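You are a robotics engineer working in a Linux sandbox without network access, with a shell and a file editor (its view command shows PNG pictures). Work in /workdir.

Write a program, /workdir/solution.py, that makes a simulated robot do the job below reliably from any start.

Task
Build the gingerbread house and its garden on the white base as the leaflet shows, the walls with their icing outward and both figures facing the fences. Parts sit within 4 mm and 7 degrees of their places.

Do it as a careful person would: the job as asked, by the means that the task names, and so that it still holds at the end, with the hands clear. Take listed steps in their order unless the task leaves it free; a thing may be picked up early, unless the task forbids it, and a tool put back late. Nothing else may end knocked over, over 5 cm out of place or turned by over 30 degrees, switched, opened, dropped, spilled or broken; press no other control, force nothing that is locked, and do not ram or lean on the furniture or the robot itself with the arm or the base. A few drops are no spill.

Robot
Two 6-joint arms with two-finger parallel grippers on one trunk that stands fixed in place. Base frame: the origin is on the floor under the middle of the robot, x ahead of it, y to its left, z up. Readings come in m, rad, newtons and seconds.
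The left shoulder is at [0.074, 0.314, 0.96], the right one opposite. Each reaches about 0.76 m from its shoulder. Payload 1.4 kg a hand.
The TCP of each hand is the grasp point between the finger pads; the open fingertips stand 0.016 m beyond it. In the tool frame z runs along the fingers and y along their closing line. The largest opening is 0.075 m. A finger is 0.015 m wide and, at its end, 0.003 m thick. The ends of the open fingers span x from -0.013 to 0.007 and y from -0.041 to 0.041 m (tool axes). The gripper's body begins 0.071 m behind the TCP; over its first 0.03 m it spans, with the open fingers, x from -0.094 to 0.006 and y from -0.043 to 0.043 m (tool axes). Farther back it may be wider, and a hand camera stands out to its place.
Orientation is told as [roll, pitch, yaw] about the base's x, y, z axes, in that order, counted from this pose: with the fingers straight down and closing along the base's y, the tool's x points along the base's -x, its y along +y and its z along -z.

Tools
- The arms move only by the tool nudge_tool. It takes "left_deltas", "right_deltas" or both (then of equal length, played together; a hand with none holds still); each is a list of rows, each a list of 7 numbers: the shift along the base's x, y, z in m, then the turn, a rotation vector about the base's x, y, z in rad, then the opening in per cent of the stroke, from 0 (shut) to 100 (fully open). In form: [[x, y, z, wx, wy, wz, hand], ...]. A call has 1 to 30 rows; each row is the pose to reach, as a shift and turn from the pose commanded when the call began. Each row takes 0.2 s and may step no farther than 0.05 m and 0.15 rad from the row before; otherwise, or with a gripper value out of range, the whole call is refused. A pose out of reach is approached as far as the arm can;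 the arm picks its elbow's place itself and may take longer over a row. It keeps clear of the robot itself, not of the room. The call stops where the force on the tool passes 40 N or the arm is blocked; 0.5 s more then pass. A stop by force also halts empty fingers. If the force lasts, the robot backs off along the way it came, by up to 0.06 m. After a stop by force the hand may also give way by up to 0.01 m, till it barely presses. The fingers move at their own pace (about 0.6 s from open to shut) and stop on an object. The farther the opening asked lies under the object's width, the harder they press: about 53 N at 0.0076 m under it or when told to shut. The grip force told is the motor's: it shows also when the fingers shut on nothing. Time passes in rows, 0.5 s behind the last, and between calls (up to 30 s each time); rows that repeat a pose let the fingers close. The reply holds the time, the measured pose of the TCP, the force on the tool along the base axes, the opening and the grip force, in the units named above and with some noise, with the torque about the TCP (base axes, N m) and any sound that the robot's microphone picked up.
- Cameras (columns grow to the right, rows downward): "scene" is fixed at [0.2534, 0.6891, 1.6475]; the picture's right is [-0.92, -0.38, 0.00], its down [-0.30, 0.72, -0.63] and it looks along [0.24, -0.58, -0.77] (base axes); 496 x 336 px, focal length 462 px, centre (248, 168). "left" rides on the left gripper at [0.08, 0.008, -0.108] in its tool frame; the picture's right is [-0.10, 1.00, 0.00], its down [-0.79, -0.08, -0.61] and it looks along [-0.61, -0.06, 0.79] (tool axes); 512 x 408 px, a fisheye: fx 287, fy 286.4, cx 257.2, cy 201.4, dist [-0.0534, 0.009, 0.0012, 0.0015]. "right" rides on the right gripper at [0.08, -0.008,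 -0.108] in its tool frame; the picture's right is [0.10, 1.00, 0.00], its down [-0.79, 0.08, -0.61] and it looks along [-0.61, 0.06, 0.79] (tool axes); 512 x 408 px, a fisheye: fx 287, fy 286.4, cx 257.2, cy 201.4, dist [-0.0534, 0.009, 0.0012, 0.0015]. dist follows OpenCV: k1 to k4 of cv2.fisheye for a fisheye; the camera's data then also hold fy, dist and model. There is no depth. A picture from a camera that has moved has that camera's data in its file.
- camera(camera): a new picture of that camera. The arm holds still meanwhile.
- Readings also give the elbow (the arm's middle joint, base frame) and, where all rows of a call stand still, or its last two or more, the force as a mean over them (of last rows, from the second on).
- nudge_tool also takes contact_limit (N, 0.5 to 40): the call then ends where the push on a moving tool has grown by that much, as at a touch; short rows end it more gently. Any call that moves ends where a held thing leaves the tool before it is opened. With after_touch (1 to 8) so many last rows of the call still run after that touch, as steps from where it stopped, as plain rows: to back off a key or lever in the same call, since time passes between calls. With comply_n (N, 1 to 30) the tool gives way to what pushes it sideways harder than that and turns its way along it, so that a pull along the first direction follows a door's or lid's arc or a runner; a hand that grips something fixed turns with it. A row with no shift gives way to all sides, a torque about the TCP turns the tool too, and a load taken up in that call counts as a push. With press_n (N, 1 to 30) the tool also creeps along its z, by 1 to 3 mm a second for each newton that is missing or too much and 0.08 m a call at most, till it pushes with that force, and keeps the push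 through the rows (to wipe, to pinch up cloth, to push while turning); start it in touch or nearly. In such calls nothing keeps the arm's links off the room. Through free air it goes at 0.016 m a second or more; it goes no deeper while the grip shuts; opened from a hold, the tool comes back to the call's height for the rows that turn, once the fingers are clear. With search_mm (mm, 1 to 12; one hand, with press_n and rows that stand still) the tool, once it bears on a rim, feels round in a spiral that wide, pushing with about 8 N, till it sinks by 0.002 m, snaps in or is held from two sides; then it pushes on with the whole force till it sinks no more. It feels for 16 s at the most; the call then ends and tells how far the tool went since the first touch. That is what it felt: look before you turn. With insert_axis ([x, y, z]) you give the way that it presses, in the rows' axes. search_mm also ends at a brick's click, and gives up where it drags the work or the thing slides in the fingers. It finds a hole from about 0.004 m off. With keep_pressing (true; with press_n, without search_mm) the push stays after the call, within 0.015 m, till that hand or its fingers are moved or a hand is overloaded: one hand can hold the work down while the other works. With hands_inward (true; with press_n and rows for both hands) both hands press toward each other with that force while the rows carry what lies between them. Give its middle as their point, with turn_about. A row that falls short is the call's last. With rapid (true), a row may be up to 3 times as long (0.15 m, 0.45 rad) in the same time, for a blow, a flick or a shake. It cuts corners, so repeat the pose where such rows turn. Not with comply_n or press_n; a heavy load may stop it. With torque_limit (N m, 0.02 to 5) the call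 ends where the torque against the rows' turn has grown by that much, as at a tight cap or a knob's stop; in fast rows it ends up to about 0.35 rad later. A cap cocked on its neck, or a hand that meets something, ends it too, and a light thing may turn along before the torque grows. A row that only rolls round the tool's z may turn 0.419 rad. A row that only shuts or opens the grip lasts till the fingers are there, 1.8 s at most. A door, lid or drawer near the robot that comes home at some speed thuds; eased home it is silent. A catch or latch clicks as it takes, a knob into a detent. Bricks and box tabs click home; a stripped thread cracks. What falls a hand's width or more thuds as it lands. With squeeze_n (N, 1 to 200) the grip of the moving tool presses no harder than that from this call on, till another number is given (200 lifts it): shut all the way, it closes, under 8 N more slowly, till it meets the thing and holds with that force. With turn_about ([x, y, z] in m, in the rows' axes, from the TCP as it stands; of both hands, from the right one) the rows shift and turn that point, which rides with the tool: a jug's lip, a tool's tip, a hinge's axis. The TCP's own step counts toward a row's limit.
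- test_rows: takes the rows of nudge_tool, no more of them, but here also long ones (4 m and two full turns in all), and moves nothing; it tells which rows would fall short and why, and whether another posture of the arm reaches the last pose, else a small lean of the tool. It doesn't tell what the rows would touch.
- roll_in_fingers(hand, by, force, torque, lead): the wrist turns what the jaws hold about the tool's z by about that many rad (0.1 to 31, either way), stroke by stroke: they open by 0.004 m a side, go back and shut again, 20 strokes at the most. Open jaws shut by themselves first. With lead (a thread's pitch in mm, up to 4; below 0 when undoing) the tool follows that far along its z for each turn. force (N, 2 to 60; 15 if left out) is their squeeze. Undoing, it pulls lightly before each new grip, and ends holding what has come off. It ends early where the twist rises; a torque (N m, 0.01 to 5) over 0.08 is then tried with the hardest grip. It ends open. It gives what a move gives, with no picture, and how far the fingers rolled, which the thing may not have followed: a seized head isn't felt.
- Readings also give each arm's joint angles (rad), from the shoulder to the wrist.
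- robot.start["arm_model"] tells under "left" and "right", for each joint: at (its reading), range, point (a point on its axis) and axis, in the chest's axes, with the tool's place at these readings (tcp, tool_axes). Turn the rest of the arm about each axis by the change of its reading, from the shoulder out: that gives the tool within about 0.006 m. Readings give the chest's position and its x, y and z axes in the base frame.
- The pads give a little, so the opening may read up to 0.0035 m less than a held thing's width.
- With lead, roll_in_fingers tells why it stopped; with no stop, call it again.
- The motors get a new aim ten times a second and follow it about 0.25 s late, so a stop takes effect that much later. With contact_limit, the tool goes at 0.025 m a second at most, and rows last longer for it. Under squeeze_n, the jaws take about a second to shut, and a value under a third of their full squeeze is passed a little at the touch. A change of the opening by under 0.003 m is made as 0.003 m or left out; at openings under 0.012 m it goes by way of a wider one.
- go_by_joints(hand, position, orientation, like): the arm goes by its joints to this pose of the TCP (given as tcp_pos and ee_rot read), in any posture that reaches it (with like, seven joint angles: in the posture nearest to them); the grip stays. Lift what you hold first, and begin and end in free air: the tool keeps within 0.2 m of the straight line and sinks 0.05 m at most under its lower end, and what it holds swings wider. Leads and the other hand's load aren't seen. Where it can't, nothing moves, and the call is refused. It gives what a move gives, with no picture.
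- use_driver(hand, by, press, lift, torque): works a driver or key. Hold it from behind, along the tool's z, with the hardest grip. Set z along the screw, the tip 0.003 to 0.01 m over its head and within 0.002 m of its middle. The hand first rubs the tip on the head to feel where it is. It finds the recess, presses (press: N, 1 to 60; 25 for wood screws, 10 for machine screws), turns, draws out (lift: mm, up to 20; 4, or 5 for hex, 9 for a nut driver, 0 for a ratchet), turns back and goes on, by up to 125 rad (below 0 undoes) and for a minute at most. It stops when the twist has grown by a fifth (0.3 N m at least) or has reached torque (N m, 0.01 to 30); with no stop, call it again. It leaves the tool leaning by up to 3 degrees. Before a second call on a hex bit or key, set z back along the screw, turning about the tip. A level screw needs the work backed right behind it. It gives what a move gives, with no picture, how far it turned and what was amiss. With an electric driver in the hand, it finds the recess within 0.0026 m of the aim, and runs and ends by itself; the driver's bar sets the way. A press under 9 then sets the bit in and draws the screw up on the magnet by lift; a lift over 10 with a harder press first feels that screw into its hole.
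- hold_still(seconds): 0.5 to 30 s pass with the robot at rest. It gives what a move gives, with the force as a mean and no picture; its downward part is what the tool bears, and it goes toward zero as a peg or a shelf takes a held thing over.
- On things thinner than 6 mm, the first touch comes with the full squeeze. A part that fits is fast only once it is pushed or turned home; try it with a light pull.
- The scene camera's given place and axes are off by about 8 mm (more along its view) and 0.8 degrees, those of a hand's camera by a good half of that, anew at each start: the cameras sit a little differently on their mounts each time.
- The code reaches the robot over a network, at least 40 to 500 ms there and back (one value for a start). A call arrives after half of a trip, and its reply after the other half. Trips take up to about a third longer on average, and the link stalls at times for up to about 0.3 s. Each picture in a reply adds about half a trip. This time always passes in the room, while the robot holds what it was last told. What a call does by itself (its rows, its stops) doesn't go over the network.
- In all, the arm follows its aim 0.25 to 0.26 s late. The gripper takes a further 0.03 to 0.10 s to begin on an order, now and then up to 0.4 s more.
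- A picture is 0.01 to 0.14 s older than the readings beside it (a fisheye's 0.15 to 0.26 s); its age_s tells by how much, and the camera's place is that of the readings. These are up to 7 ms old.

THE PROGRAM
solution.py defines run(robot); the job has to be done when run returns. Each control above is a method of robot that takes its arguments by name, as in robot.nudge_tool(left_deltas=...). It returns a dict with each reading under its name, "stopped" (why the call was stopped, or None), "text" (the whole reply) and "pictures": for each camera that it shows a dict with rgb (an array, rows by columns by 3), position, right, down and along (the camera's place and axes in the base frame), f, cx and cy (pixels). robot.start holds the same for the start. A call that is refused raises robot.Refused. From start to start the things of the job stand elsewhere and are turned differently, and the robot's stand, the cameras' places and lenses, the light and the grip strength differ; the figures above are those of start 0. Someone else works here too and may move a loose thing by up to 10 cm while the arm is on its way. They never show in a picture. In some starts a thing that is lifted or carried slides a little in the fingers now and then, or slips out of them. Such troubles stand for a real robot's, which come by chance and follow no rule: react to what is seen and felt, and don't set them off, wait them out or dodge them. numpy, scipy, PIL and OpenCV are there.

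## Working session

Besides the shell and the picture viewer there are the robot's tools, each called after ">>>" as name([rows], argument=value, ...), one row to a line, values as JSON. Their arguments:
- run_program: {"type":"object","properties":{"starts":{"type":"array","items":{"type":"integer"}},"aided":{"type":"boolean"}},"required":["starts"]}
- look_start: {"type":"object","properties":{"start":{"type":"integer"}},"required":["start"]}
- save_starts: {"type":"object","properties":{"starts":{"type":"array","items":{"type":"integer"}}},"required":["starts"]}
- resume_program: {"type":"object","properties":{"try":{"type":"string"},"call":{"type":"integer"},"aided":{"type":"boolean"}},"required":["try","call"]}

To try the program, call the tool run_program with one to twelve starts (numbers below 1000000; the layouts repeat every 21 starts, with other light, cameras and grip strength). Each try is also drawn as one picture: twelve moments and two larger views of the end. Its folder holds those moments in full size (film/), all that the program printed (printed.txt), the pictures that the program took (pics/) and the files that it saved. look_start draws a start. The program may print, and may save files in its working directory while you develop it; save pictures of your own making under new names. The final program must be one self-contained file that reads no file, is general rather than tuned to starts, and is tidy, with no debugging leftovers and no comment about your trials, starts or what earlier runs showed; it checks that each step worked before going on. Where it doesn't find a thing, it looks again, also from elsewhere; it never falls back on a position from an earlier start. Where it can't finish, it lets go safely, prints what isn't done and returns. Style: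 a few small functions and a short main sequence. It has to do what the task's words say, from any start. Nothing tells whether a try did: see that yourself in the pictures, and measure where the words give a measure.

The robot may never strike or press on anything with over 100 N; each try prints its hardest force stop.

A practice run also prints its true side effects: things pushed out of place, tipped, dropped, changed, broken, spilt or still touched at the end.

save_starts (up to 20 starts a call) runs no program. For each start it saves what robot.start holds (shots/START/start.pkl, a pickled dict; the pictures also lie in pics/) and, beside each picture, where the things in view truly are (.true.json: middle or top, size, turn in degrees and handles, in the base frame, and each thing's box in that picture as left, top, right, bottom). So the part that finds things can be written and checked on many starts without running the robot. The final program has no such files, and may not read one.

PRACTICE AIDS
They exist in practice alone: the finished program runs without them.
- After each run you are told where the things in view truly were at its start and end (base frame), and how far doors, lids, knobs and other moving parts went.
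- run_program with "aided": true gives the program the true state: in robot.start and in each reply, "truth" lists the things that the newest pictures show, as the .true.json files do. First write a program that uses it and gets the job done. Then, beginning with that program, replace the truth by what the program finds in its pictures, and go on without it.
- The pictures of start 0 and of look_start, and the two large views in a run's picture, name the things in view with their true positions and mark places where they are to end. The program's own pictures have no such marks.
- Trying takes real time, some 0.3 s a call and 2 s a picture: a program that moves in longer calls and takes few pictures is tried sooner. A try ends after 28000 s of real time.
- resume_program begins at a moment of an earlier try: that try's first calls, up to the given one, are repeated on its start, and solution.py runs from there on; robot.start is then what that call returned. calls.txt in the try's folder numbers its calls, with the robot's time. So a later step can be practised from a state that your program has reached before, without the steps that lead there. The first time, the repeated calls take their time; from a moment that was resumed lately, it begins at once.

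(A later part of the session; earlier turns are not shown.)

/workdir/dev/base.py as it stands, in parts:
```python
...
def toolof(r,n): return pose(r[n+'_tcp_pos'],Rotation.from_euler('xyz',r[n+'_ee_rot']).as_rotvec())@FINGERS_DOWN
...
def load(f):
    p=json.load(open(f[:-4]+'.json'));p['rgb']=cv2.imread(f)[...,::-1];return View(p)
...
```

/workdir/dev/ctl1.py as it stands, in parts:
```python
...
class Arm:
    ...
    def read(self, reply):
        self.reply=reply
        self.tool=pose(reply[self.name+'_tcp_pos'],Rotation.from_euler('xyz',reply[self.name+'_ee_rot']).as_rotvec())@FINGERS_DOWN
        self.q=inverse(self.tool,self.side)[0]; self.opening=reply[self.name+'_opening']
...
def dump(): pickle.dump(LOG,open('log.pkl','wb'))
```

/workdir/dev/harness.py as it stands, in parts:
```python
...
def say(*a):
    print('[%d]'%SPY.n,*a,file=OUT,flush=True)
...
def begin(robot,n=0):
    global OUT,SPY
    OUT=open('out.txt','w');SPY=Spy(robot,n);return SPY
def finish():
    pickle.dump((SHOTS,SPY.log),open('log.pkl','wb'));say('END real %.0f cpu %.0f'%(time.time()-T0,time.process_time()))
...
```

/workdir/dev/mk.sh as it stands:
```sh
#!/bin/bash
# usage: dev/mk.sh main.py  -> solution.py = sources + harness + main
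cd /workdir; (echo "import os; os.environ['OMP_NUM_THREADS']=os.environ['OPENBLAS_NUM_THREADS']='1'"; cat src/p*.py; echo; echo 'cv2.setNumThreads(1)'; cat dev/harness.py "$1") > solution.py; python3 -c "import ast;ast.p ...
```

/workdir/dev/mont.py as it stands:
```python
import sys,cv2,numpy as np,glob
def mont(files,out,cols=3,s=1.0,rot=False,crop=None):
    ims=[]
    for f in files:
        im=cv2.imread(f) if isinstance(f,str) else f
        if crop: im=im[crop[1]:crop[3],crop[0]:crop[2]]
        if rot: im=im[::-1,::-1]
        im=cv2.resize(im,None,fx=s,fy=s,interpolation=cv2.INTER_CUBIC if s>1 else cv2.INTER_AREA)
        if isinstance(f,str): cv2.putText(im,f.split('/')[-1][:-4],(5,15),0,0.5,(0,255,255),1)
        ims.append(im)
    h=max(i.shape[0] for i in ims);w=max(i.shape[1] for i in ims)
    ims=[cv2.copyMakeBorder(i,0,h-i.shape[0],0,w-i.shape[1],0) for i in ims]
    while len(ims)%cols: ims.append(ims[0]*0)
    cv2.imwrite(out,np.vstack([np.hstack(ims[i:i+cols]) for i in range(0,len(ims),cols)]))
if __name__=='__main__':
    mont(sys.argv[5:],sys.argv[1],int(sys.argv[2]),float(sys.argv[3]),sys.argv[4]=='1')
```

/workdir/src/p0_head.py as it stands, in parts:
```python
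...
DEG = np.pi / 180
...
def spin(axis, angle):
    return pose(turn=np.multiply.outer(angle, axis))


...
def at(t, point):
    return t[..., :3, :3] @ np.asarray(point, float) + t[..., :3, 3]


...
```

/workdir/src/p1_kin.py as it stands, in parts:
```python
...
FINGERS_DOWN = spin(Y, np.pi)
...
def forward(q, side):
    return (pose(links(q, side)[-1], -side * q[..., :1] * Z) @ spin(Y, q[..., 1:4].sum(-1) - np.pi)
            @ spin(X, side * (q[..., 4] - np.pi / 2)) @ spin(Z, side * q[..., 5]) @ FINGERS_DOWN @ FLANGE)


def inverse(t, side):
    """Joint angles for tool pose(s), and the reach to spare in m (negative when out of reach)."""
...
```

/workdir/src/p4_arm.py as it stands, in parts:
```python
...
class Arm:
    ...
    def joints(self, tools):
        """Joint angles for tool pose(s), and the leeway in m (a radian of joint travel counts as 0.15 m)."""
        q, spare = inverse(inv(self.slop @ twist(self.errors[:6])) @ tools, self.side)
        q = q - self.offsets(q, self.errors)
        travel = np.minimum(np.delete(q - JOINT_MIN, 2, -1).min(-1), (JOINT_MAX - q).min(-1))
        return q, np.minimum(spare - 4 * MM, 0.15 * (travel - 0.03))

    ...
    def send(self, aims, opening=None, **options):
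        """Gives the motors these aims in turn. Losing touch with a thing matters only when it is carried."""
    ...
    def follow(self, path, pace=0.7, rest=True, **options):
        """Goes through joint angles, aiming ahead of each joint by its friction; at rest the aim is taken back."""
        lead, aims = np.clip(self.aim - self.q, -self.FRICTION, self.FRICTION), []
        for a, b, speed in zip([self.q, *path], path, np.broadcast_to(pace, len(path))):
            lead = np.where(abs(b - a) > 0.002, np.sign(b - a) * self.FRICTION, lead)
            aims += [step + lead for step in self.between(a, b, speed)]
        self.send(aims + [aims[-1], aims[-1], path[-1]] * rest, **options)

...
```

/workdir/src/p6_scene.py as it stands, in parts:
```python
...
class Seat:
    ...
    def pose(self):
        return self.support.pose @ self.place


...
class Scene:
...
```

```bash
cd /workdir; cat runs/017_start11/out.txt | cut -c1-100
```

```text
[27] fence pos
[36] 25.2/0.1(104.8s) 10.1/0.0(105.8s) 6.0/9.6(106.6s) 6.0/9.7(107.4s)
[40] 25.2/0.1(108.4s) 10.1/0.2(109.4s) 6.0/9.7(110.4s) 6.0/9.4(111.2s)
[44] 25.2/0.1(112.2s) 10.1/0.0(113.2s) 6.0/9.4(114.2s) 6.0/9.6(115.0s)
[48] 25.2/0.1(116.0s) 10.1/0.0(117.0s) 6.0/9.5(118.1s) 6.0/9.2(118.9s)
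[52] 25.2/0.0(119.9s) 10.1/0.1(120.9s) 6.0/9.5(121.9s) 6.0/9.7(122.7s)
[56] 25.2/0.1(123.7s) 10.1/0.1(124.7s) 6.0/9.6(125.5s) 6.0/9.6(126.3s)
[58] fence sq
[65] 25.2/0.1(142.7s) 4.9/5.5(145.2s) 4.9/5.3(146.0s)
[68] 25.0/0.0(147.0s) 4.4/5.8(149.5s) 4.4/6.2(150.3s)
[71] 25.5/0.0(151.3s) 3.6/50.8(153.3s) 3.4/7.3(154.7s)
[74] 25.5/0.1(155.7s) 3.4/9.4(157.7s) 3.4/9.7(158.5s)
[77] 25.2/0.1(159.5s) 3.4/10.7(161.5s) 3.4/9.8(162.3s)
[80] 25.2/0.1(163.3s) 3.4/10.7(165.3s) 3.4/10.6(166.1s)
[82] roof sq
[90] 36.9/0.2(192.2s) 18.2/8.6(194.2s) 18.2/8.7(195.0s)
[93] 37.2/0.2(196.0s) 18.2/8.0(198.0s) 17.9/8.4(198.8s)
[96] 36.9/0.1(199.8s) 18.2/7.2(202.4s) 18.2/6.4(203.2s)
[99] 37.2/0.0(204.2s) 18.2/6.6(206.8s) 18.2/6.9(207.6s)
[102] 37.2/0.1(208.6s) 18.2/8.2(210.6s) 18.2/7.7(211.4s)
[105] 37.2/0.1(212.4s) 18.2/8.1(214.6s) 17.9/8.4(215.4s)
[107] roof pos
[116] 36.9/0.0(237.9s) 21.1/0.1(239.0s) 18.2/10.4(240.0s) 17.9/10.6(240.8s)
[120] 36.9/0.0(241.8s) 21.1/0.1(242.8s) 18.2/10.5(243.8s) 17.9/9.9(244.6s)
[124] 36.9/0.0(245.6s) 21.1/0.0(246.6s) 18.2/10.5(247.6s) 17.9/10.4(248.4s)
[128] 36.9/0.0(249.4s) 21.1/0.1(250.4s) 17.9/10.8(251.4s) 17.9/10.6(252.2s)
[132] 36.9/0.1(253.3s) 21.1/0.1(254.3s) 18.2/9.8(255.1s) 17.9/9.5(255.9s)
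[136] 36.9/0.0(256.9s) 21.1/0.1(257.9s) 18.2/10.3(258.7s) 17.9/10.3(259.5s)
[138] END real 161 cpu 5
```

```bash
cd /workdir; cat > dev/m3.py <<'E'
def run(robot):
    robot=begin(robot);R=[]
    try:
        S=Scene(robot);st=int(os.getcwd().split('start')[1]);rng=np.random.default_rng(st)
        for arm in S.arms: arm.follow([inverse(pose((0.24, 0.5 * arm.side, 0.99)) @ FINGERS_DOWN, arm.side)[0]])
        arm=S.arms[st%2];s=arm.side
        P={0:((.45,.08,.91),20,0,90),1:((.56,.12,.92),40,-8,90),2:((.5,.15,.91),0,-25,0)}[st%3]
        T=pose(np.array(P[0])*(1,s,1))@spin(Y,P[2]*DEG)@spin(X,-s*P[1]*DEG)@FINGERS_DOWN@spin(Z,s*P[3]*DEG)
        q0,l=arm.joints(T);say(q0,l);arm.follow([q0])
        up=arm.joints(pose(Z*.02)@T)[0];way=np.where(q0>=up,1,-1);say((q0-up)*1e3)
        for rep in range(7):
            for run_up,rows,dith in [(.02,1,0),(.02,2,0),(.02,4,0),(.02,10,0),(.04,1,0),(.04,2,0),(.04,4,0),(.04,8,0),(.02,8,1),(.02,8,2)]:
                q=q0+rng.uniform(-.006,.006,6);a=q-way*np.maximum(abs(q0-up),run_up)
                F=arm.FRICTION
                if dith==0: aims=[a-way*F]*2+list(np.linspace(a+way*F,q+way*F,rows+1)[1:])
                elif dith==1: aims=[a-way*F,q+way*F]+[q+way*(F+.008)*k for k in(-1.3,1.15,-1,.85,-.7,.55,-.4,.2,0)]
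                else: aims=[a-way*F,q+way*F]+[q+way*(F+.008)*k for k in(-1.2,-1.2,1,1,-.8,-.8,.6,.6,-.4,-.4,.2,0)]
                arm.send(aims);e1=arm.q-q
                arm.send([q+way*F*.3]*2);e2=arm.q-q
                R.append((run_up,rows,dith,q,way,e1,e2,s))
    except Exception: say(traceback.format_exc())
    finally: pickle.dump(R,open('R.pkl','wb'));finish()
E
dev/mk.sh dev/m3.py
cat > tmp/k.py <<'E'
exec(open('/workdir/dev/base.py').read())
for f in sorted(glob.glob('runs/%s_*/R.pkl'%sys.argv[1])):
    R=pickle.load(open(f,'rb'));print(f,R[0][3],R[0][4])
    for key in dict.fromkeys(r[:3] for r in R):
        rs=[r for r in R if r[:3]==key];E=np.array([r[6]*r[4] for r in rs])*1e3;C=np.array([(r[6]-r[5])*r[4] for r in rs])*1e3
        P=np.array([at(forward(r[3]+r[6],r[7]),Z*.06)-at(forward(r[3],r[7]),Z*.06) for r in rs])*1e3
        print(key,'over',E.mean(0),'sd',E.std(0),'creep',abs(C).max(),'foot',P.mean(0),P.std(0))
E
```

```text
(no output)
```

>>> run_program(starts=[6,7,11])

```text
start 6: the program ran to its end; ended at 245 s after 143 calls; force stops 0; side effects: none; picture: runs/018_start6/film.png
truly, at the start (base frame, m): gingerbread gable middle [0.535, 0.195, 0.807], turned -90.0 degrees; gingerbread wall middle [0.425, 0.195, 0.784], turned -90.0 degrees; gingerbread roof panel middle [0.437, -0.298, 0.764], turned 0.0 degrees; gingerbread figure middle [0.31, 0.237, 0.787], turned -90.0 degrees; wafer fence middle [0.28, 0.005, 0.772], turned -90.0 degrees; gingerbread gable middle [0.48, 0.195, 0.807], turned -90.0 degrees; gingerbread wall middle [0.37, 0.195, 0.784], turned -90.0 degrees; gingerbread roof panel middle [0.613, -0.324, 0.761], turned -176.0 degrees; gingerbread figure middle [0.31, 0.153, 0.787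], turned -90.0 degrees; wafer fence middle [0.28, -0.105, 0.772], turned -90.0 degrees; chocolate chimney middle [0.531, -0.337, 0.772], turned 118.0 degrees; forked tree half middle [0.28, -0.215, 0.792], turned -90.0 degrees; pointed tree half middle [0.28, -0.318, 0.799], turned -90.0 degrees; peppermint stick middle [0.35, -0.335, 0.787], turned -90.0 degrees; pastry board middle [0.42, -0.05, 0.754], turned -90.0 degrees; grooved house base middle [0.46, -0.05, 0.763], turned -90.0 degrees
truly, at the end (base frame, m): gingerbread gable middle [0.535, 0.195, 0.807], turned -90.0 degrees; gingerbread wall middle [0.425, 0.195, 0.784], turned -90.0 degrees; gingerbread roof panel middle [0.437, -0.298, 0.764], turned 0.0 degrees; gingerbread figure middle [0.31, 0.237, 0.787], turned -90.0 degrees; wafer fence middle [0.28, 0.005, 0.772], turned -90.0 degrees; gingerbread gable middle [0.48, 0.195, 0.807], turned -90.0 degrees; gingerbread wall middle [0.37, 0.195, 0.784], turned -90.0 degrees; gingerbread roof panel middle [0.613, -0.324, 0.761], turned -176.0 degrees; gingerbread figure middle [0.31, 0.153, 0.787], turned -90.0 degrees; wafer fence middle [0.28, -0.105, 0.772], turned -90.0 degrees; chocolate chimney middle [0.531, -0.337, 0.772], turned 118.0 degrees; forked tree half middle [0.28, -0.215, 0.792], turned -90.0 degrees; pointed tree half middle [0.28, -0.318, 0.799], turned -90.0 degrees; peppermint stick middle [0.35, -0.335, 0.787], turned -90.0 degrees; pastry board middle [0.42, -0.05, 0.754], turned -90.0 degrees; grooved house base middle [0.46, -0.05, 0.763], turned -90.0 degrees

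start 7: the program ran to its end; ended at 236 s after 143 calls; force stops 0; side effects: none; picture: runs/018_start7/film.png
truly, at the start (base frame, m): gingerbread gable middle [0.535, 0.195, 0.807], turned -90.0 degrees; gingerbread wall middle [0.425, 0.195, 0.784], turned -90.0 degrees; gingerbread roof panel middle [0.43, -0.329, 0.764], turned 172.0 degrees; gingerbread figure middle [0.31, 0.237, 0.787], turned -90.0 degrees; wafer fence middle [0.28, 0.005, 0.772], turned -90.0 degrees; gingerbread gable middle [0.48, 0.195, 0.807], turned -90.0 degrees; gingerbread wall middle [0.37, 0.195, 0.784], turned -90.0 degrees; gingerbread roof panel middle [0.547, -0.298, 0.764], turned 0.0 degrees; gingerbread figure middle [0.31, 0.153, 0.787], turned -90.0 degrees; wafer fence middle [0.28, -0.105, 0.772], turned -90.0 degrees; chocolate chimney middle [0.337, -0.379, 0.772], turned -158.0 degrees; forked tree half middle [0.28, -0.215, 0.792], turned -90.0 degrees; pointed tree half middle [0.28, -0.318, 0.799], turned -90.0 degrees; peppermint stick middle [0.35, -0.335, 0.787], turned -90.0 degrees; pastry board middle [0.42, -0.05, 0.754], turned -90.0 degrees; grooved house base middle [0.46, -0.05, 0.763], turned -90.0 degrees
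truly, at the end (base frame, m): gingerbread gable middle [0.535, 0.195, 0.807], turned -90.0 degrees; gingerbread wall middle [0.425, 0.195, 0.784], turned -90.0 degrees; gingerbread roof panel middle [0.43, -0.329, 0.764], turned 172.0 degrees; gingerbread figure middle [0.31, 0.237, 0.787], turned -90.0 degrees; wafer fence middle [0.28, 0.005, 0.772], turned -90.0 degrees; gingerbread gable middle [0.48, 0.195, 0.807], turned -90.0 degrees; gingerbread wall middle [0.37, 0.195, 0.784], turned -90.0 degrees; gingerbread roof panel middle [0.547, -0.298, 0.764], turned 0.0 degrees; gingerbread figure middle [0.31, 0.153, 0.787], turned -90.0 degrees; wafer fence middle [0.28, -0.105, 0.772], turned -90.0 degrees; chocolate chimney middle [0.337, -0.379, 0.772], turned -158.0 degrees; forked tree half middle [0.28, -0.215, 0.792], turned -90.0 degrees; pointed tree half middle [0.28, -0.318, 0.799], turned -90.0 degrees; peppermint stick middle [0.35, -0.335, 0.787], turned -90.0 degrees; grooved house base middle [0.46, -0.05, 0.763], turned -90.0 degrees; pastry board middle [0.42, -0.05, 0.754], turned -90.0 degrees

start 11: the program ran to its end; ended at 247 s after 143 calls; force stops 0; side effects: none; picture: runs/018_start11/film.png
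truly, at the start (base frame, m): gingerbread gable middle [0.535, 0.245, 0.807], turned -90.0 degrees; gingerbread wall middle [0.425, 0.245, 0.784], turned -90.0 degrees; gingerbread roof panel middle [0.437, -0.248, 0.764], turned 0.0 degrees; gingerbread figure middle [0.31, 0.287, 0.787], turned -90.0 degrees; wafer fence middle [0.28, 0.055, 0.772], turned -90.0 degrees; gingerbread gable middle [0.48, 0.245, 0.807], turned -90.0 degrees; gingerbread wall middle [0.37, 0.245, 0.784], turned -90.0 degrees; gingerbread roof panel middle [0.567, -0.23, 0.764], turned -71.0 degrees; gingerbread figure middle [0.31, 0.203, 0.787], turned -90.0 degrees; wafer fence middle [0.28, -0.055, 0.772], turned -90.0 degrees; chocolate chimney middle [0.344, -0.194, 0.772], turned 81.0 degrees; forked tree half middle [0.28, -0.165, 0.792], turned -90.0 degrees; pointed tree half middle [0.28, -0.268, 0.799], turned -90.0 degrees; peppermint stick middle [0.35, -0.285, 0.787], turned -90.0 degrees; pastry board middle [0.42, 0.0, 0.754], turned -90.0 degrees; grooved house base middle [0.46, 0.0, 0.763], turned -90.0 degrees
truly, at the end (base frame, m): gingerbread gable middle [0.535, 0.245, 0.807], turned -90.0 degrees; gingerbread wall middle [0.425, 0.245, 0.784], turned -90.0 degrees; gingerbread roof panel middle [0.437, -0.248, 0.764], turned 0.0 degrees; gingerbread figure middle [0.31, 0.287, 0.787], turned -90.0 degrees; wafer fence middle [0.28, 0.055, 0.772], turned -90.0 degrees; gingerbread gable middle [0.48, 0.245, 0.807], turned -90.0 degrees; gingerbread wall middle [0.37, 0.245, 0.784], turned -90.0 degrees; gingerbread roof panel middle [0.567, -0.23, 0.764], turned -71.0 degrees; gingerbread figure middle [0.31, 0.203, 0.787], turned -90.0 degrees; wafer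 fence middle [0.28, -0.055, 0.772], turned -90.0 degrees; chocolate chimney middle [0.344, -0.194, 0.772], turned 81.0 degrees; forked tree half middle [0.28, -0.165, 0.792], turned -90.0 degrees; pointed tree half middle [0.28, -0.268, 0.799], turned -90.0 degrees; peppermint stick middle [0.35, -0.285, 0.787], turned -90.0 degrees; grooved house base middle [0.46, 0.0, 0.763], turned -90.0 degrees; pastry board middle [0.42, 0.0, 0.754], turned -90.0 degrees
```

```bash
cd /workdir; cat runs/018*/out.txt | cut -c1-200; python3 tmp/k.py 018 | sed 's/creep \([0-9]*\.[0-9]\)[0-9]*/creep \1/; s/  */ /g'
```

```text
[2] [0.4 0.5 1.4 0.8 1.7 0.3] 0.08281965126380142
[3] [  0.    9.6  65.  -74.6   0.    0. ]
[143] END real 154 cpu 1
[2] [ 0.5  0.6  1.2  1.1  1.3 -1.1] 0.06032717727255471
[3] [  0.    3.1  74.3 -77.4   0.    0. ]
[143] END real 152 cpu 1
[2] [ 0.2  0.8  1.   1.   0.9 -1.3] 0.028210471402823182
[3] [  0.   -8.7  95.  -86.3   0.    0. ]
[143] END real 144 cpu 1
runs/018_start11/R.pkl [0.3 0.5 1.4 0.8 1.7 0.3] [ 1 1 1 -1 1 1]
(0.02, 1, 0) over [-1.3 2.3 6.5 -2.2 -2.9 -2.1] sd [2.1 3.8 7.7 4.4 1.9 2.4] creep 6.1 foot [-2.9 -1.1 -3.5] [1. 0.7 0.6]
(0.02, 2, 0) over [-3.5 1. 7.5 -1.9 -2.4 -3.6] sd [2.3 4.6 7.6 4.1 1.7 3.1] creep 4.1 foot [-2.6 -2.3 -3.2] [1.2 0.8 1.2]
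(0.02, 4, 0) over [-2.2 7.4 4.1 -4.1 -3.7 -4. ] sd [0.9 2.9 5.1 3.5 1.2 1.5] creep 6.7 foot [-3.1 -1.6 -5.2] [0.8 0.5 1.1]
(0.02, 10, 0) over [-2.6 5.2 5.5 -3.4 -3.7 -3.2] sd [1.2 2.1 4. 3. 0.9 1.1] creep 5.6 foot [-3. -1.7 -4.6] [0.6 0.6 0.9]
(0.04, 1, 0) over [-1.9 5.9 2.6 -4.5 -3.2 -3.8] sd [ 3.5 4.4 10. 6.3 1.9 4.3] creep 10.2 foot [-2.6 -1.3 -4. ] [1.1 1.8 1.2]
(0.04, 2, 0) over [-1.7 6.9 4.8 -5.1 -3.1 -3.1] sd [2.1 4.5 7.2 5.2 1.2 2.1] creep 2.8 foot [-3.5 -1.5 -5.3] [0.7 0.9 1.1]
(0.04, 4, 0) over [-3.2 3. 10.1 -0.2 -4.3 -5.4] sd [2.3 3.4 4.8 5.4 2.5 2.4] creep 4.0 foot [-3.3 -2.1 -4.8] [0.6 1.1 1.4]
(0.04, 8, 0) over [-2.8 4.5 6.1 -4.2 -3.4 -4.4] sd [1.5 2.5 1.7 2.7 1.6 2.3] creep 4.9 foot [-3.3 -2. -4.5] [0.9 0.4 1.1]
(0.02, 8, 1) over [-0.2 4.6 2.9 1.8 -0.7 -2.6] sd [2.5 3.2 4.5 3.5 1.6 2.4] creep 4.8 foot [-0.9 -0.4 -3. ] [0.8 1. 1.8]
(0.02, 8, 2) over [ 0.2 6.6 2.4 1.4 -0.4 -1.6] sd [2.2 6.9 5. 3.2 2.1 3.1] creep 9.4 foot [-1.1 -0.3 -3.8] [0.9 0.9 2.5]
runs/018_start6/R.pkl [ 0.5 0.6 1.2 1.1 1.3 -1.1] [ 1 1 1 -1 1 1]
(0.02, 1, 0) over [-2.7 4.7 3.3 -1.4 -3.6 -1.3] sd [2. 5.1 6.2 4.8 2.2 2.1] creep 8.2 foot [-1.4 1.2 -2.9] [0.6 1. 2.1]
(0.02, 2, 0) over [-3.5 1.2 8.2 1.3 -4. -2. ] sd [1.2 3.6 9.7 7. 2.3 2.8] creep 12.6 foot [-1.6 1.7 -2.6] [1.1 0.4 1.5]
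(0.02, 4, 0) over [-2.4 2.6 8.8 -0.9 -5.4 -2.1] sd [2.4 4. 6.7 5.4 1.1 1.7] creep 10.9 foot [-2.9 1.4 -3.4] [0.5 1. 1.1]
(0.02, 10, 0) over [-2.3 4.2 8.8 -1.4 -6.3 -0.4] sd [0.7 1.7 3.5 3.1 1.6 1.5] creep 8.5 foot [-3.4 1.4 -4.1] [0.6 0.6 0.7]
(0.04, 1, 0) over [-2.7 0.9 7.6 -2.3 -4.8 -4.4] sd [3. 3.9 7.2 4.9 1.8 2.3] creep 5.9 foot [-2.6 1.6 -2.4] [0.6 1.1 1. ]
(0.04, 2, 0) over [-0.5 2.9 9.6 0. -4.4 -0.5] sd [2.5 3.6 5.1 5.2 1.5 3.7] creep 5.1 foot [-3.4 0.9 -3.8] [0.8 1.2 1.4]
(0.04, 4, 0) over [-0.5 2.2 9.5 -2.4 -4.5 -0.6] sd [1. 2.5 2.6 2.2 1.7 1.8] creep 7.5 foot [-3.9 1.2 -3.5] [0.6 0.5 0.9]
(0.04, 8, 0) over [-1.5 1.3 10.7 -0.7 -4.2 -1.4] sd [1.4 3. 6. 4.9 1.1 2. ] creep 7.8 foot [-3.4 1.5 -3.4] [0.8 0.5 1.2]
(0.02, 8, 1) over [-0.9 0.5 6.6 3.4 0.3 1.3] sd [1.7 6.1 7.1 3.4 1.2 2.3] creep 5.8 foot [-0.8 0.9 -2. ] [1.1 0.8 1.9]
(0.02, 8, 2) over [-0. 2.3 5.9 2.3 -0.6 0.8] sd [1.5 5.2 5.7 4. 0.7 1.7] creep 9.0 foot [-1.4 0.6 -2.6] [0.8 0.6 1.9]
runs/018_start7/R.pkl [ 0.2 0.8 1. 1. 0.9 -1.3] [ 1 -1 1 -1 1 1]
(0.02, 1, 0) over [-1.8 1.4 19.7 7. -1.3 -3.4] sd [ 1.1 4.7 10.6 6. 2.5 2.6] creep 7.5 foot [-2.7 -1.4 -5. ] [1.2 0.5 1.5]
(0.02, 2, 0) over [-0.6 2.2 21.9 7.2 -0.6 -2. ] sd [ 1.2 5.2 11.3 7.8 1.6 3.6] creep 10.7 foot [-3.4 -1. -5.4] [0.9 0.4 1.7]
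(0.02, 4, 0) over [ 0.2 4.9 22.4 8.4 -3.3 -3.2] sd [1.7 3.9 7.7 5.3 1.5 1.7] creep 6.4 foot [-3.3 0. -3.8] [0.7 0.5 0.9]
(0.02, 10, 0) over [-0.7 5.3 26.2 10.5 -4.9 -3.2] sd [ 1.3 5. 10.8 8.7 2.1 2.5] creep 12.3 foot [-3.7 -0.2 -4.5] [0.6 0.6 1.1]
(0.04, 1, 0) over [-0.5 0.5 25.2 8.3 -1.4 -3. ] sd [2.1 5.9 9.3 5.9 3.5 2.8] creep 5.3 foot [-4.2 -0.9 -7.2] [1. 0.5 1. ]
(0.04, 2, 0) over [ 0.1 4. 28.1 12.3 -3.5 -3.2] sd [ 0.9 5.2 11.4 9.1 1.7 2. ] creep 10.2 foot [-3.9 -0.1 -5.8] [0.6 0.5 1.1]
(0.04, 4, 0) over [-0.4 4.2 24.5 9.4 -4.6 -3.9] sd [1.2 5.4 9.4 7.1 1.9 2.1] creep 13.3 foot [-3.6 -0.1 -4.6] [0.6 0.6 1.1]
(0.04, 8, 0) over [ 0.6 7.7 32.4 15. -2.3 -2.7] sd [1.3 3.8 9.1 7. 2. 2.1] creep 10.7 foot [-4. -0.1 -5.2] [0.6 0.8 1.6]
(0.02, 8, 1) over [ 2.2 6.1 20.9 10. -0.6 -0.9] sd [1.2 4.1 9.7 6.7 1.8 1.7] creep 6.2 foot [-2.8 0.7 -2.8] [0.8 0.5 1.2]
(0.02, 8, 2) over [ 2.9 6.8 22.1 12.9 -0.1 -0.5] sd [ 1.6 4.6 11.3 7.1 2.7 2. ] creep 4.5 foot [-2.4 1.1 -2.7] [1.1 0.5 1.8]
```

```bash
cd /workdir; cat > tmp/j.py <<'E'
exec(open('/workdir/dev/base.py').read())
D=[]
for run in sorted(glob.glob('/workdir/runs/01[38]_*')):
    SH,LOG=pickle.load(open(run+'/log.pkl','rb'))
    st=pickle.load(open('/workdir/shots/%d/start.pkl'%(int(run.split('start')[1])),'rb'))
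    sent={n:toolof(st,n) for n in('left','right')};last={n:inverse(sent[n],s)[0] for n,s in(('left',1),('right',-1))};dq=[];rows_=[]
    for n,kw,r in LOG:
        nm='left' if 'left_deltas' in kw else 'right';s=1 if nm=='left' else -1;rows=np.array(kw[nm+'_deltas'])
        T=pose(turn=rows[:,3:6])@sent[nm];T[:,:3,3]=sent[nm][:3,3]+rows[:,:3];sent[nm]=T[-1];A=inverse(T,s)[0];q=inverse(toolof(r,nm),s)[0]
        j=np.delete(r[nm+'_joint angles'],2);dq.append(q-j)
        if len(A)>3 and len(A)<30:
            k=-2 if '013' in run else -1;mv=A[k]-A[max(0,len(A)-6)];rows_.append((s,j,mv,A[k]-j,r[nm+'_wrist_force']))
    dq=np.array(dq)*1e3;print(run[-11:],'ik-read mean',dq.mean(0),'sd',dq.std(0))
    D.append((run,rows_))
for run,R in D:
    print(run[-11:])
    for j in range(6):
        rr=[r for r in R if abs(r[2][j])>0.006 and abs(r[2][j])<0.12];y=np.array([r[3][j] for r in rr])*1e3;w=np.sign([r[2][j] for r in rr])
        print('   J%d'%(j+1),' '.join('%+d: n%d %.1f±%.1f'%(s,(w==s).sum(),np.median(y[w==s]),y[w==s].std()) for s in(1,-1) if (w==s).any()),end='')
    print()
E
python3 tmp/j.py
```

```text
013_start11 ik-read mean [ 0.1  0.1 -0.3  0.3 -0.2 -0. ] sd [0.6 1.3 2.1 1.5 0.9 0.9]
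013_start14 ik-read mean [ 0.2 -0.1  0.1  0.1  0.1  0. ] sd [0.7 1.3 2.  1.7 0.8 0.9]
/013_start3 ik-read mean [-0.1  0.3 -0.6  0.2  0.1  0.1] sd [0.8 1.  1.9 1.7 0.9 1.1]
018_start11 ik-read mean [-0.1 -0.2  0.3 -0.  -0.1  0.1] sd [0.7 0.9 1.4 1.3 1.  0.9]
/018_start6 ik-read mean [ 0.2 -0.2  0.  -0.1  0.  -0.1] sd [0.7 0.9 1.4 1.3 0.9 0.9]
/018_start7 ik-read mean [ 0.1  0.1 -0.2  0.2  0.  -0.1] sd [0.6 1.3 2.1 1.8 0.8 1.1]
013_start11
   J1 +1: n4 2.9±2.0 -1: n6 -4.6±4.5   J2 +1: n8 11.7±4.9 -1: n7 -21.8±6.2   J3 +1: n30 12.4±11.4 -1: n7 -5.6±6.4   J4 +1: n5 6.9±5.7 -1: n31 -11.7±12.5   J5 +1: n4 7.8±1.8 -1: n5 -11.7±2.1   J6 +1: n6 7.7±2.7 -1: n6 -9.0±4.1
013_start14
   J1 +1: n7 4.6±2.4 -1: n5 -4.9±2.3   J2 +1: n6 11.9±4.1 -1: n7 -18.3±5.3   J3 +1: n22 4.9±6.3 -1: n7 -12.9±7.5   J4 +1: n6 10.1±3.0 -1: n21 -7.0±5.0   J5 +1: n6 8.5±4.6 -1: n4 -7.7±2.0   J6 +1: n7 6.3±2.4 -1: n7 -7.7±2.2
/013_start3
   J1 +1: n5 4.2±1.7 -1: n5 -4.9±2.4   J2 +1: n6 14.7±3.6 -1: n5 -14.1±3.0   J3 +1: n9 12.3±21.3 -1: n6 -14.2±2.8   J4 +1: n7 8.9±20.0 -1: n8 -1.6±35.8   J5 +1: n4 10.2±0.7 -1: n5 -12.6±17.7   J6 +1: n3 7.7±0.7 -1: n7 -5.6±3.6
018_start11
   J1 +1: n56 5.3±3.0 -1: n14 -0.5±2.8   J2 +1: n57 12.8±5.2 -1: n15 -5.4±5.8   J3 +1: n57 6.3±7.4 -1: n16 -0.2±5.0   J4 +1: n15 2.2±3.6 -1: n58 -8.7±5.8   J5 +1: n57 9.1±2.6 -1: n14 0.2±2.1   J6 +1: n56 8.6±3.1 -1: n14 3.0±2.9
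/018_start6
   J1 +1: n56 5.9±2.6 -1: n14 0.4±1.8   J2 +1: n58 14.3±5.0 -1: n14 -1.9±5.8   J3 +1: n57 3.7±8.1 -1: n15 -4.6±8.0   J4 +1: n14 1.4±4.5 -1: n57 -7.4±6.0   J5 +1: n56 10.9±2.8 -1: n15 0.3±1.7   J6 +1: n56 7.4±3.6 -1: n15 -1.6±2.5
/018_start7
   J1 +1: n43 3.9±1.9 -1: n14 -1.7±1.5   J2 +1: n15 8.5±4.1 -1: n42 -12.2±5.2   J3 +1: n14 -15.6±10.0 -1: n15 -21.1±10.2   J4 +1: n14 12.6±5.8 -1: n43 3.3±7.7   J5 +1: n42 8.9±3.2 -1: n15 1.6±2.3   J6 +1: n42 8.3±3.0 -1: n15 0.5±2.0
```

```bash
cd /workdir && ls && wc -l src/*.py dev/*.py && cat src/p0_head.py src/p1_kin.py src/p2_model.py
```

```text
dev
pics
runs
shots
solution.py
src
start0
tmp
   71 src/p0_head.py
   42 src/p1_kin.py
  135 src/p2_model.py
  254 src/p3_vision.py
  114 src/p4_arm.py
   68 src/p5_room.py
  112 src/p6_scene.py
  103 src/p7_plan.py
   97 src/p8_skills.py
   38 dev/base.py
   49 dev/ctl0.py
   50 dev/ctl1.py
   24 dev/edgeres.py
   57 dev/harness.py
   39 dev/kin.py
   30 dev/lib0.py
   21 dev/m1.py
   23 dev/m2.py
   22 dev/m3.py
   16 dev/mont.py
   17 dev/show.py
   90 dev/vis0.py
 1472 total
"""Builds the gingerbread house and its garden as the leaflet shows."""
import collections
import itertools

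import cv2
import numpy as np
from scipy.ndimage import gaussian_filter1d
from scipy.spatial.transform import Rotation

MM = 0.001
DEG = np.pi / 180
X, Y, Z = np.eye(3)


class Trouble(Exception):
    """A step did not work out."""


# ---------------------------------------------------------------- poses

def pose(place=(0, 0, 0), turn=(0, 0, 0)):
    """4 x 4 pose(s) from place(s) and rotation vector(s)."""
    place, turn = np.broadcast_arrays(np.asarray(place, float), np.asarray(turn, float))
    out = np.zeros(place.shape[:-1] + (4, 4))
    out[..., :3, :3] = Rotation.from_rotvec(turn.reshape(-1, 3).copy()).as_matrix().reshape(out.shape[:-2] + (3, 3))
    out[..., :3, 3] = place
    out[..., 3, 3] = 1
    return out


def spin(axis, angle):
    return pose(turn=np.multiply.outer(angle, axis))


def inv(t):
    out = np.zeros_like(t)
    out[..., :3, :3] = np.swapaxes(t[..., :3, :3], -1, -2)
    out[..., :3, 3] = -np.einsum('...ji,...j->...i', t[..., :3, :3], t[..., :3, 3])
    out[..., 3, 3] = 1
    return out


def apply(t, points):
    return np.asarray(points) @ np.swapaxes(t[..., :3, :3], -1, -2) + t[..., None, :3, 3]


def at(t, point):
    return t[..., :3, :3] @ np.asarray(point, float) + t[..., :3, 3]


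def rotvec(t):
    return Rotation.from_matrix(t[..., :3, :3]).as_rotvec()


def unit(v):
    return v / (np.linalg.norm(v, axis=-1, keepdims=True) + 1e-12)


def blend(a, b, share):
    """Poses on the straight way from pose a to pose b."""
    share = np.asarray(share, float)[..., None]
    out = pose(turn=share * rotvec(b @ inv(a))) @ a
    out[..., :3, 3] = a[:3, 3] + share * (b[:3, 3] - a[:3, 3])
    return out


def gap(a, b):
    """Distance and angle between two poses."""
    d = inv(a) @ b
    return np.linalg.norm(d[:3, 3]), np.linalg.norm(rotvec(d))


# ---------------------------------------------------------------- the arms' kinematics

UPPER_ARM, FOREARM, WRIST, ELBOW_ZERO = 0.264, 0.25224, 0.074, 0.24017
FLANGE = pose((0.044, 0, 0.1663))
FINGERS_DOWN = spin(Y, np.pi)
JOINT_MIN = np.array([-2.58, -1.53, 0.45, -1.535, 0.15, -2.059])
JOINT_MAX = np.array([3.01, 2.05, 3.05, 1.535, 2.99, 2.059])


def shoulder(side):
    return np.array([0.06, 0.3 * side, 0.96])


def links(q, side):
    """Shoulder, elbow, first wrist joint and wrist centre; side is 1 for the left arm, -1 for the right."""
    out = np.stack([np.cos(q[..., 0]), -side * np.sin(q[..., 0]), 0 * q[..., 0]], -1)
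    points = [shoulder(side) + 0.02 * out]
    for length, lean in ((UPPER_ARM, q[..., 1]), (FOREARM, q[..., 1] + q[..., 2] - ELBOW_ZERO), (WRIST, q[..., 1:4].sum(-1))):
        points.append(points[-1] + length * (np.sin(lean)[..., None] * out + np.cos(lean)[..., None] * Z))
    return points


def forward(q, side):
    return (pose(links(q, side)[-1], -side * q[..., :1] * Z) @ spin(Y, q[..., 1:4].sum(-1) - np.pi)
            @ spin(X, side * (q[..., 4] - np.pi / 2)) @ spin(Z, side * q[..., 5]) @ FINGERS_DOWN @ FLANGE)


def inverse(t, side):
    """Joint angles for tool pose(s), and the reach to spare in m (negative when out of reach)."""
    wrist = t @ inv(FLANGE) @ FINGERS_DOWN
    v = wrist[..., :3, 3] - shoulder(side)
    heading = np.arctan2(v[..., 1], v[..., 0])
    m = spin(Z, -heading) @ wrist
    lean = np.arctan2(m[..., 0, 2], m[..., 2, 2]) + np.pi
    r = np.hypot(v[..., 0], v[..., 1]) - 0.02 - WRIST * np.sin(lean)
    h = v[..., 2] - WRIST * np.cos(lean)
    bend = np.arccos(np.clip((r * r + h * h - UPPER_ARM ** 2 - FOREARM ** 2) / (2 * UPPER_ARM * FOREARM), -1, 1))
    lift = np.arctan2(r, h) - np.arctan2(FOREARM * np.sin(bend), UPPER_ARM + FOREARM * np.cos(bend))
    q = np.stack([-side * heading, lift, bend + ELBOW_ZERO, lean - lift - bend - ELBOW_ZERO,
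                  np.pi / 2 - side * np.arcsin(np.clip(m[..., 1, 2], -1, 1)), side * np.arctan2(m[..., 1, 0], m[..., 1, 1])], -1)
    return q, UPPER_ARM + FOREARM - np.hypot(r, h)


# ---------------------------------------------------------------- shapes (drawn in mm; colours relative to the base's white)

WHITE, HOLE, BLUE, WOOD = (1, 1, 1), (.25, .25, .25), (.4, .52, .64), (.7, .48, .28)
DOUGH, GREEN, PINK, COCOA = (.85, .47, .22), (.28, .52, .18), (.8, .48, .52), (.26, .14, .11)
RED, YELLOW, GREY = (.8, .17, .2), (.9, .68, .12), (.3, .3, .31)
BASE_TOP, RACK_TOP, GROOVE, THICK = 22, 10, 14, 7


def box(x, y, dx, dy):
    return np.array([(-1, -1), (1, -1), (1, 1), (-1, 1)]) * (dx / 2, dy / 2) + (x, y)


def disc(x, y, radius, corners=12):
    angles = np.arange(corners) * 2 * np.pi / corners
    return np.c_[np.cos(angles), np.sin(angles)] * radius + (x, y)


def mirrored(half):
    """A whole outline from its right half, listed from the foot up."""
    return np.array(half + [(-a, b) for a, b in half[::-1] if a], float)


def level(outline, z):
    return np.c_[outline, np.full(len(outline), z)]


def upright(outline, x):
    return np.c_[np.full(len(outline), x), outline]


class Face:
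    """A flat polygon, counter-clockwise from outside, possibly with holes."""

    def __init__(self, corners, colour, holes=()):
        self.colour = np.array(colour, np.float32)
        self.normal = unit(np.cross(corners, np.roll(corners, -1, 0)).sum(0))
        self.loops = [np.vstack([np.linspace(a, b, int(np.linalg.norm(b - a) / 12) + 1, endpoint=False)
                                 for a, b in zip(loop, np.roll(loop, -1, 0))]) * MM for loop in (corners, *holes)]


def loft(low, high, colour, lid=None):
    sides = zip(low, np.roll(low, -1, 0), np.roll(high, -1, 0), high)
    return [Face(low[::-1], colour), Face(high, lid or colour)] + [Face(np.array(side), colour) for side in sides]


def block(outline, z0, z1, colour, lid=None):
    return loft(level(outline, z0), level(outline, z1), colour, lid)


def plate(outline, colour, icing=()):
    """A part that stands in the y-z plane, with its icing toward -x."""
    return (loft(upright(outline, -THICK / 2), upright(outline, THICK / 2), colour)
            + [Face(upright(patch, -THICK / 2 - 0.3 - 0.05 * i)[::-1], tint) for i, (patch, tint) in enumerate(icing)])


def stroke(a, b, width=2.0):
    side = unit(np.array([b[1] - a[1], a[0] - b[0]])) * width / 2
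    return np.array([a + side, b + side, b - side, a - side])


def slotted(outline, top, slots, colour, bevel):
    """A slab with slots (x, y, length along x, length along y) whose rims are bevelled."""
    inside = outline + 4 * np.sign(outline.mean(0) - outline)
    layers = [Face(level(edge, z), colour, [level(box(x, y, dx + wider, dy + wider), z) for x, y, dx, dy in slots])
              for edge, z, wider in ((outline, top, 2 * bevel), (inside, top - bevel, 0))]
    return block(outline, 0, top, colour)[2:] + layers + [Face(level(inside, top - bevel - 0.2), np.multiply(colour, HOLE))]


def outline_points(faces):
    return np.vstack([loop for face in faces for loop in face.loops])


def skin(faces, spacing=7 * MM):
    """Points spread over the faces of a thing."""
    points = [outline_points(faces)]
    for loop in (face.loops[0] for face in faces):
        points += [loop + (loop.mean(0) - loop) * share for share in (0.25, 0.5, 0.75)]
    points = np.vstack(points)
    return points[np.unique(np.round(points / spacing), axis=0, return_index=True)[1]]


class Body:
    """A rigid thing with a pose in the robot's base frame."""

    def __init__(self, name, faces, place):
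        self.name, self.faces, self.pose, self.points = name, faces, place, outline_points(faces)
        self.seat = None


OUTLINES = {
    'gable': mirrored([(52, 0), (52, 45), (71.5, 66), (66, 70.5), (60, 63), (0, 110)]),
    'wall': box(0, 32, 91, 64),
    'figure': mirrored([(17, 0), (17, 14), (12, 39), (25, 39), (25, 50), (5, 50), (10, 56), (10, 63), (6, 68.5), (0, 70)]),
    'fence': mirrored([(33, 0), (33, 37.5)]),
    'forked tree': mirrored([(18, 0), (18, 17), (33, 17), (17, 48), (26, 48), (8.5, 80), (5.5, 80), (4, 78), (4, 44)]),
    'pointed tree': mirrored([(4, 44), (4, 0), (18, 0), (18, 17), (33, 17), (17, 48), (26, 48), (0, 94)]),
}
CHIMNEY = mirrored([(0, 11.7), (15, 0), (15, 37)])
SHAPES = {
    'gable': plate(OUTLINES['gable'], DOUGH, [(stroke((2 * s, 103), (54 * s, 60)), WHITE) for s in (1, -1)]
                   + [(disc(0, 81, 10), WHITE), (disc(0, 81, 8), DOUGH), (disc(0, 81, 6.5), RED)]
                   + [(disc(32 * s, 39, 4.5), GREEN) for s in (1, -1)]),
    'wall': plate(OUTLINES['wall'], DOUGH),
    'figure': plate(OUTLINES['figure'], DOUGH),
    'fence': plate(OUTLINES['fence'], PINK),
    'forked tree': plate(OUTLINES['forked tree'], GREEN),
    'pointed tree': plate(OUTLINES['pointed tree'], GREEN),
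    'stick': block(disc(0, 0, 6), 0, 70, (.9, .6, .6), WHITE),
    'roof': block(box(0, 0, 130, 76), 0, THICK, DOUGH) + block(disc(0, 0, 9.5), THICK, 19, RED)
            + loft(level(disc(0, 0, 9.5), 19), level(disc(0, 0, 6.5), 24), RED)
            + [Face(level(disc(x * s, 0, 6), THICK + 0.8), tint) for x, tint in ((28, YELLOW), (50.5, GREEN)) for s in (1, -1)],
    'chimney': loft(upright(CHIMNEY, -13), upright(CHIMNEY, 13), COCOA) + block(box(0, 0, 26, 30), 37, 40, WHITE),
}
BASE_SLOTS = [(84.5, 0, 8, 106), (-14.5, 0, 8, 106), (35, 44.5, 99, 8), (35, -44.5, 99, 8), (40, -114, 8, 38), (40, -114, 38, 8),
              (0, 112, 8, 36), (-45, -114, 8, 36), (-90, 52, 8, 68), (-90, -52, 8, 68), (-85, 120, 13.5, 13.5)]
BASE = slotted(box(0, 0, 220, 300), BASE_TOP, BASE_SLOTS, WHITE, 1.2)
RACKED = [('gable', 75, 245), ('gable', 20, 245), ('wall', -35, 245), ('wall', -90, 245), ('figure', -150, 203), ('figure', -150, 287),
          ('fence', -180, 55), ('fence', -180, -55), ('forked tree', -180, -165), ('pointed tree', -180, -268), ('stick', -110, -285)]
RACK_SLOTS = [(x, y, 10, 3 + 2 * abs(OUTLINES[kind][OUTLINES[kind][:, 1] == 0, 0]).max()) for kind, x, y in RACKED[:-1]]
BOARD = (block(box(-40, 0, 360, 660), -12, 0, BLUE) + slotted(box(-39, 245, 272, 150), RACK_TOP, RACK_SLOTS[:6], WOOD, 0.1)
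         + slotted(box(-180, -100, 40, 410), RACK_TOP, RACK_SLOTS[6:], WOOD, 0.1) + block(disc(-110, -285, 15), 0, 16, WOOD))


def finger(side):
    """A finger of the shut hand in the tool's frame, from its sections (z, far x, inner y, outer y)."""
    sections = [level(box((far + 6.5) / 2, side * (inner + outer) / 2, 6.5 - far, outer - inner), z)
                for z, far, inner, outer in ((-71, -93, 2.5, 24), (-57, -93, 2.5, 24), (-35, -50, 1.7, 17.5), (-10, -28, 0.8, 7), (15, -6, 0, 2))]
    return [face for a, b in zip(sections, sections[1:]) for face in loft(a, b, GREY)]


FINGERS = [finger(1), finger(-1)]
PALM = block(box(-44, 0, 100, 86), -90, -63, GREY) + block(disc(-44, 0, 30), -200, -90, GREY) + block(box(-80, 0, 24, 44), -122, -90, GREY)
CAMERA = block(box(35, 0, 100, 22), -122, -110, GREY) + block(box(88, 0, 32, 44), -130, -96, GREY)
```

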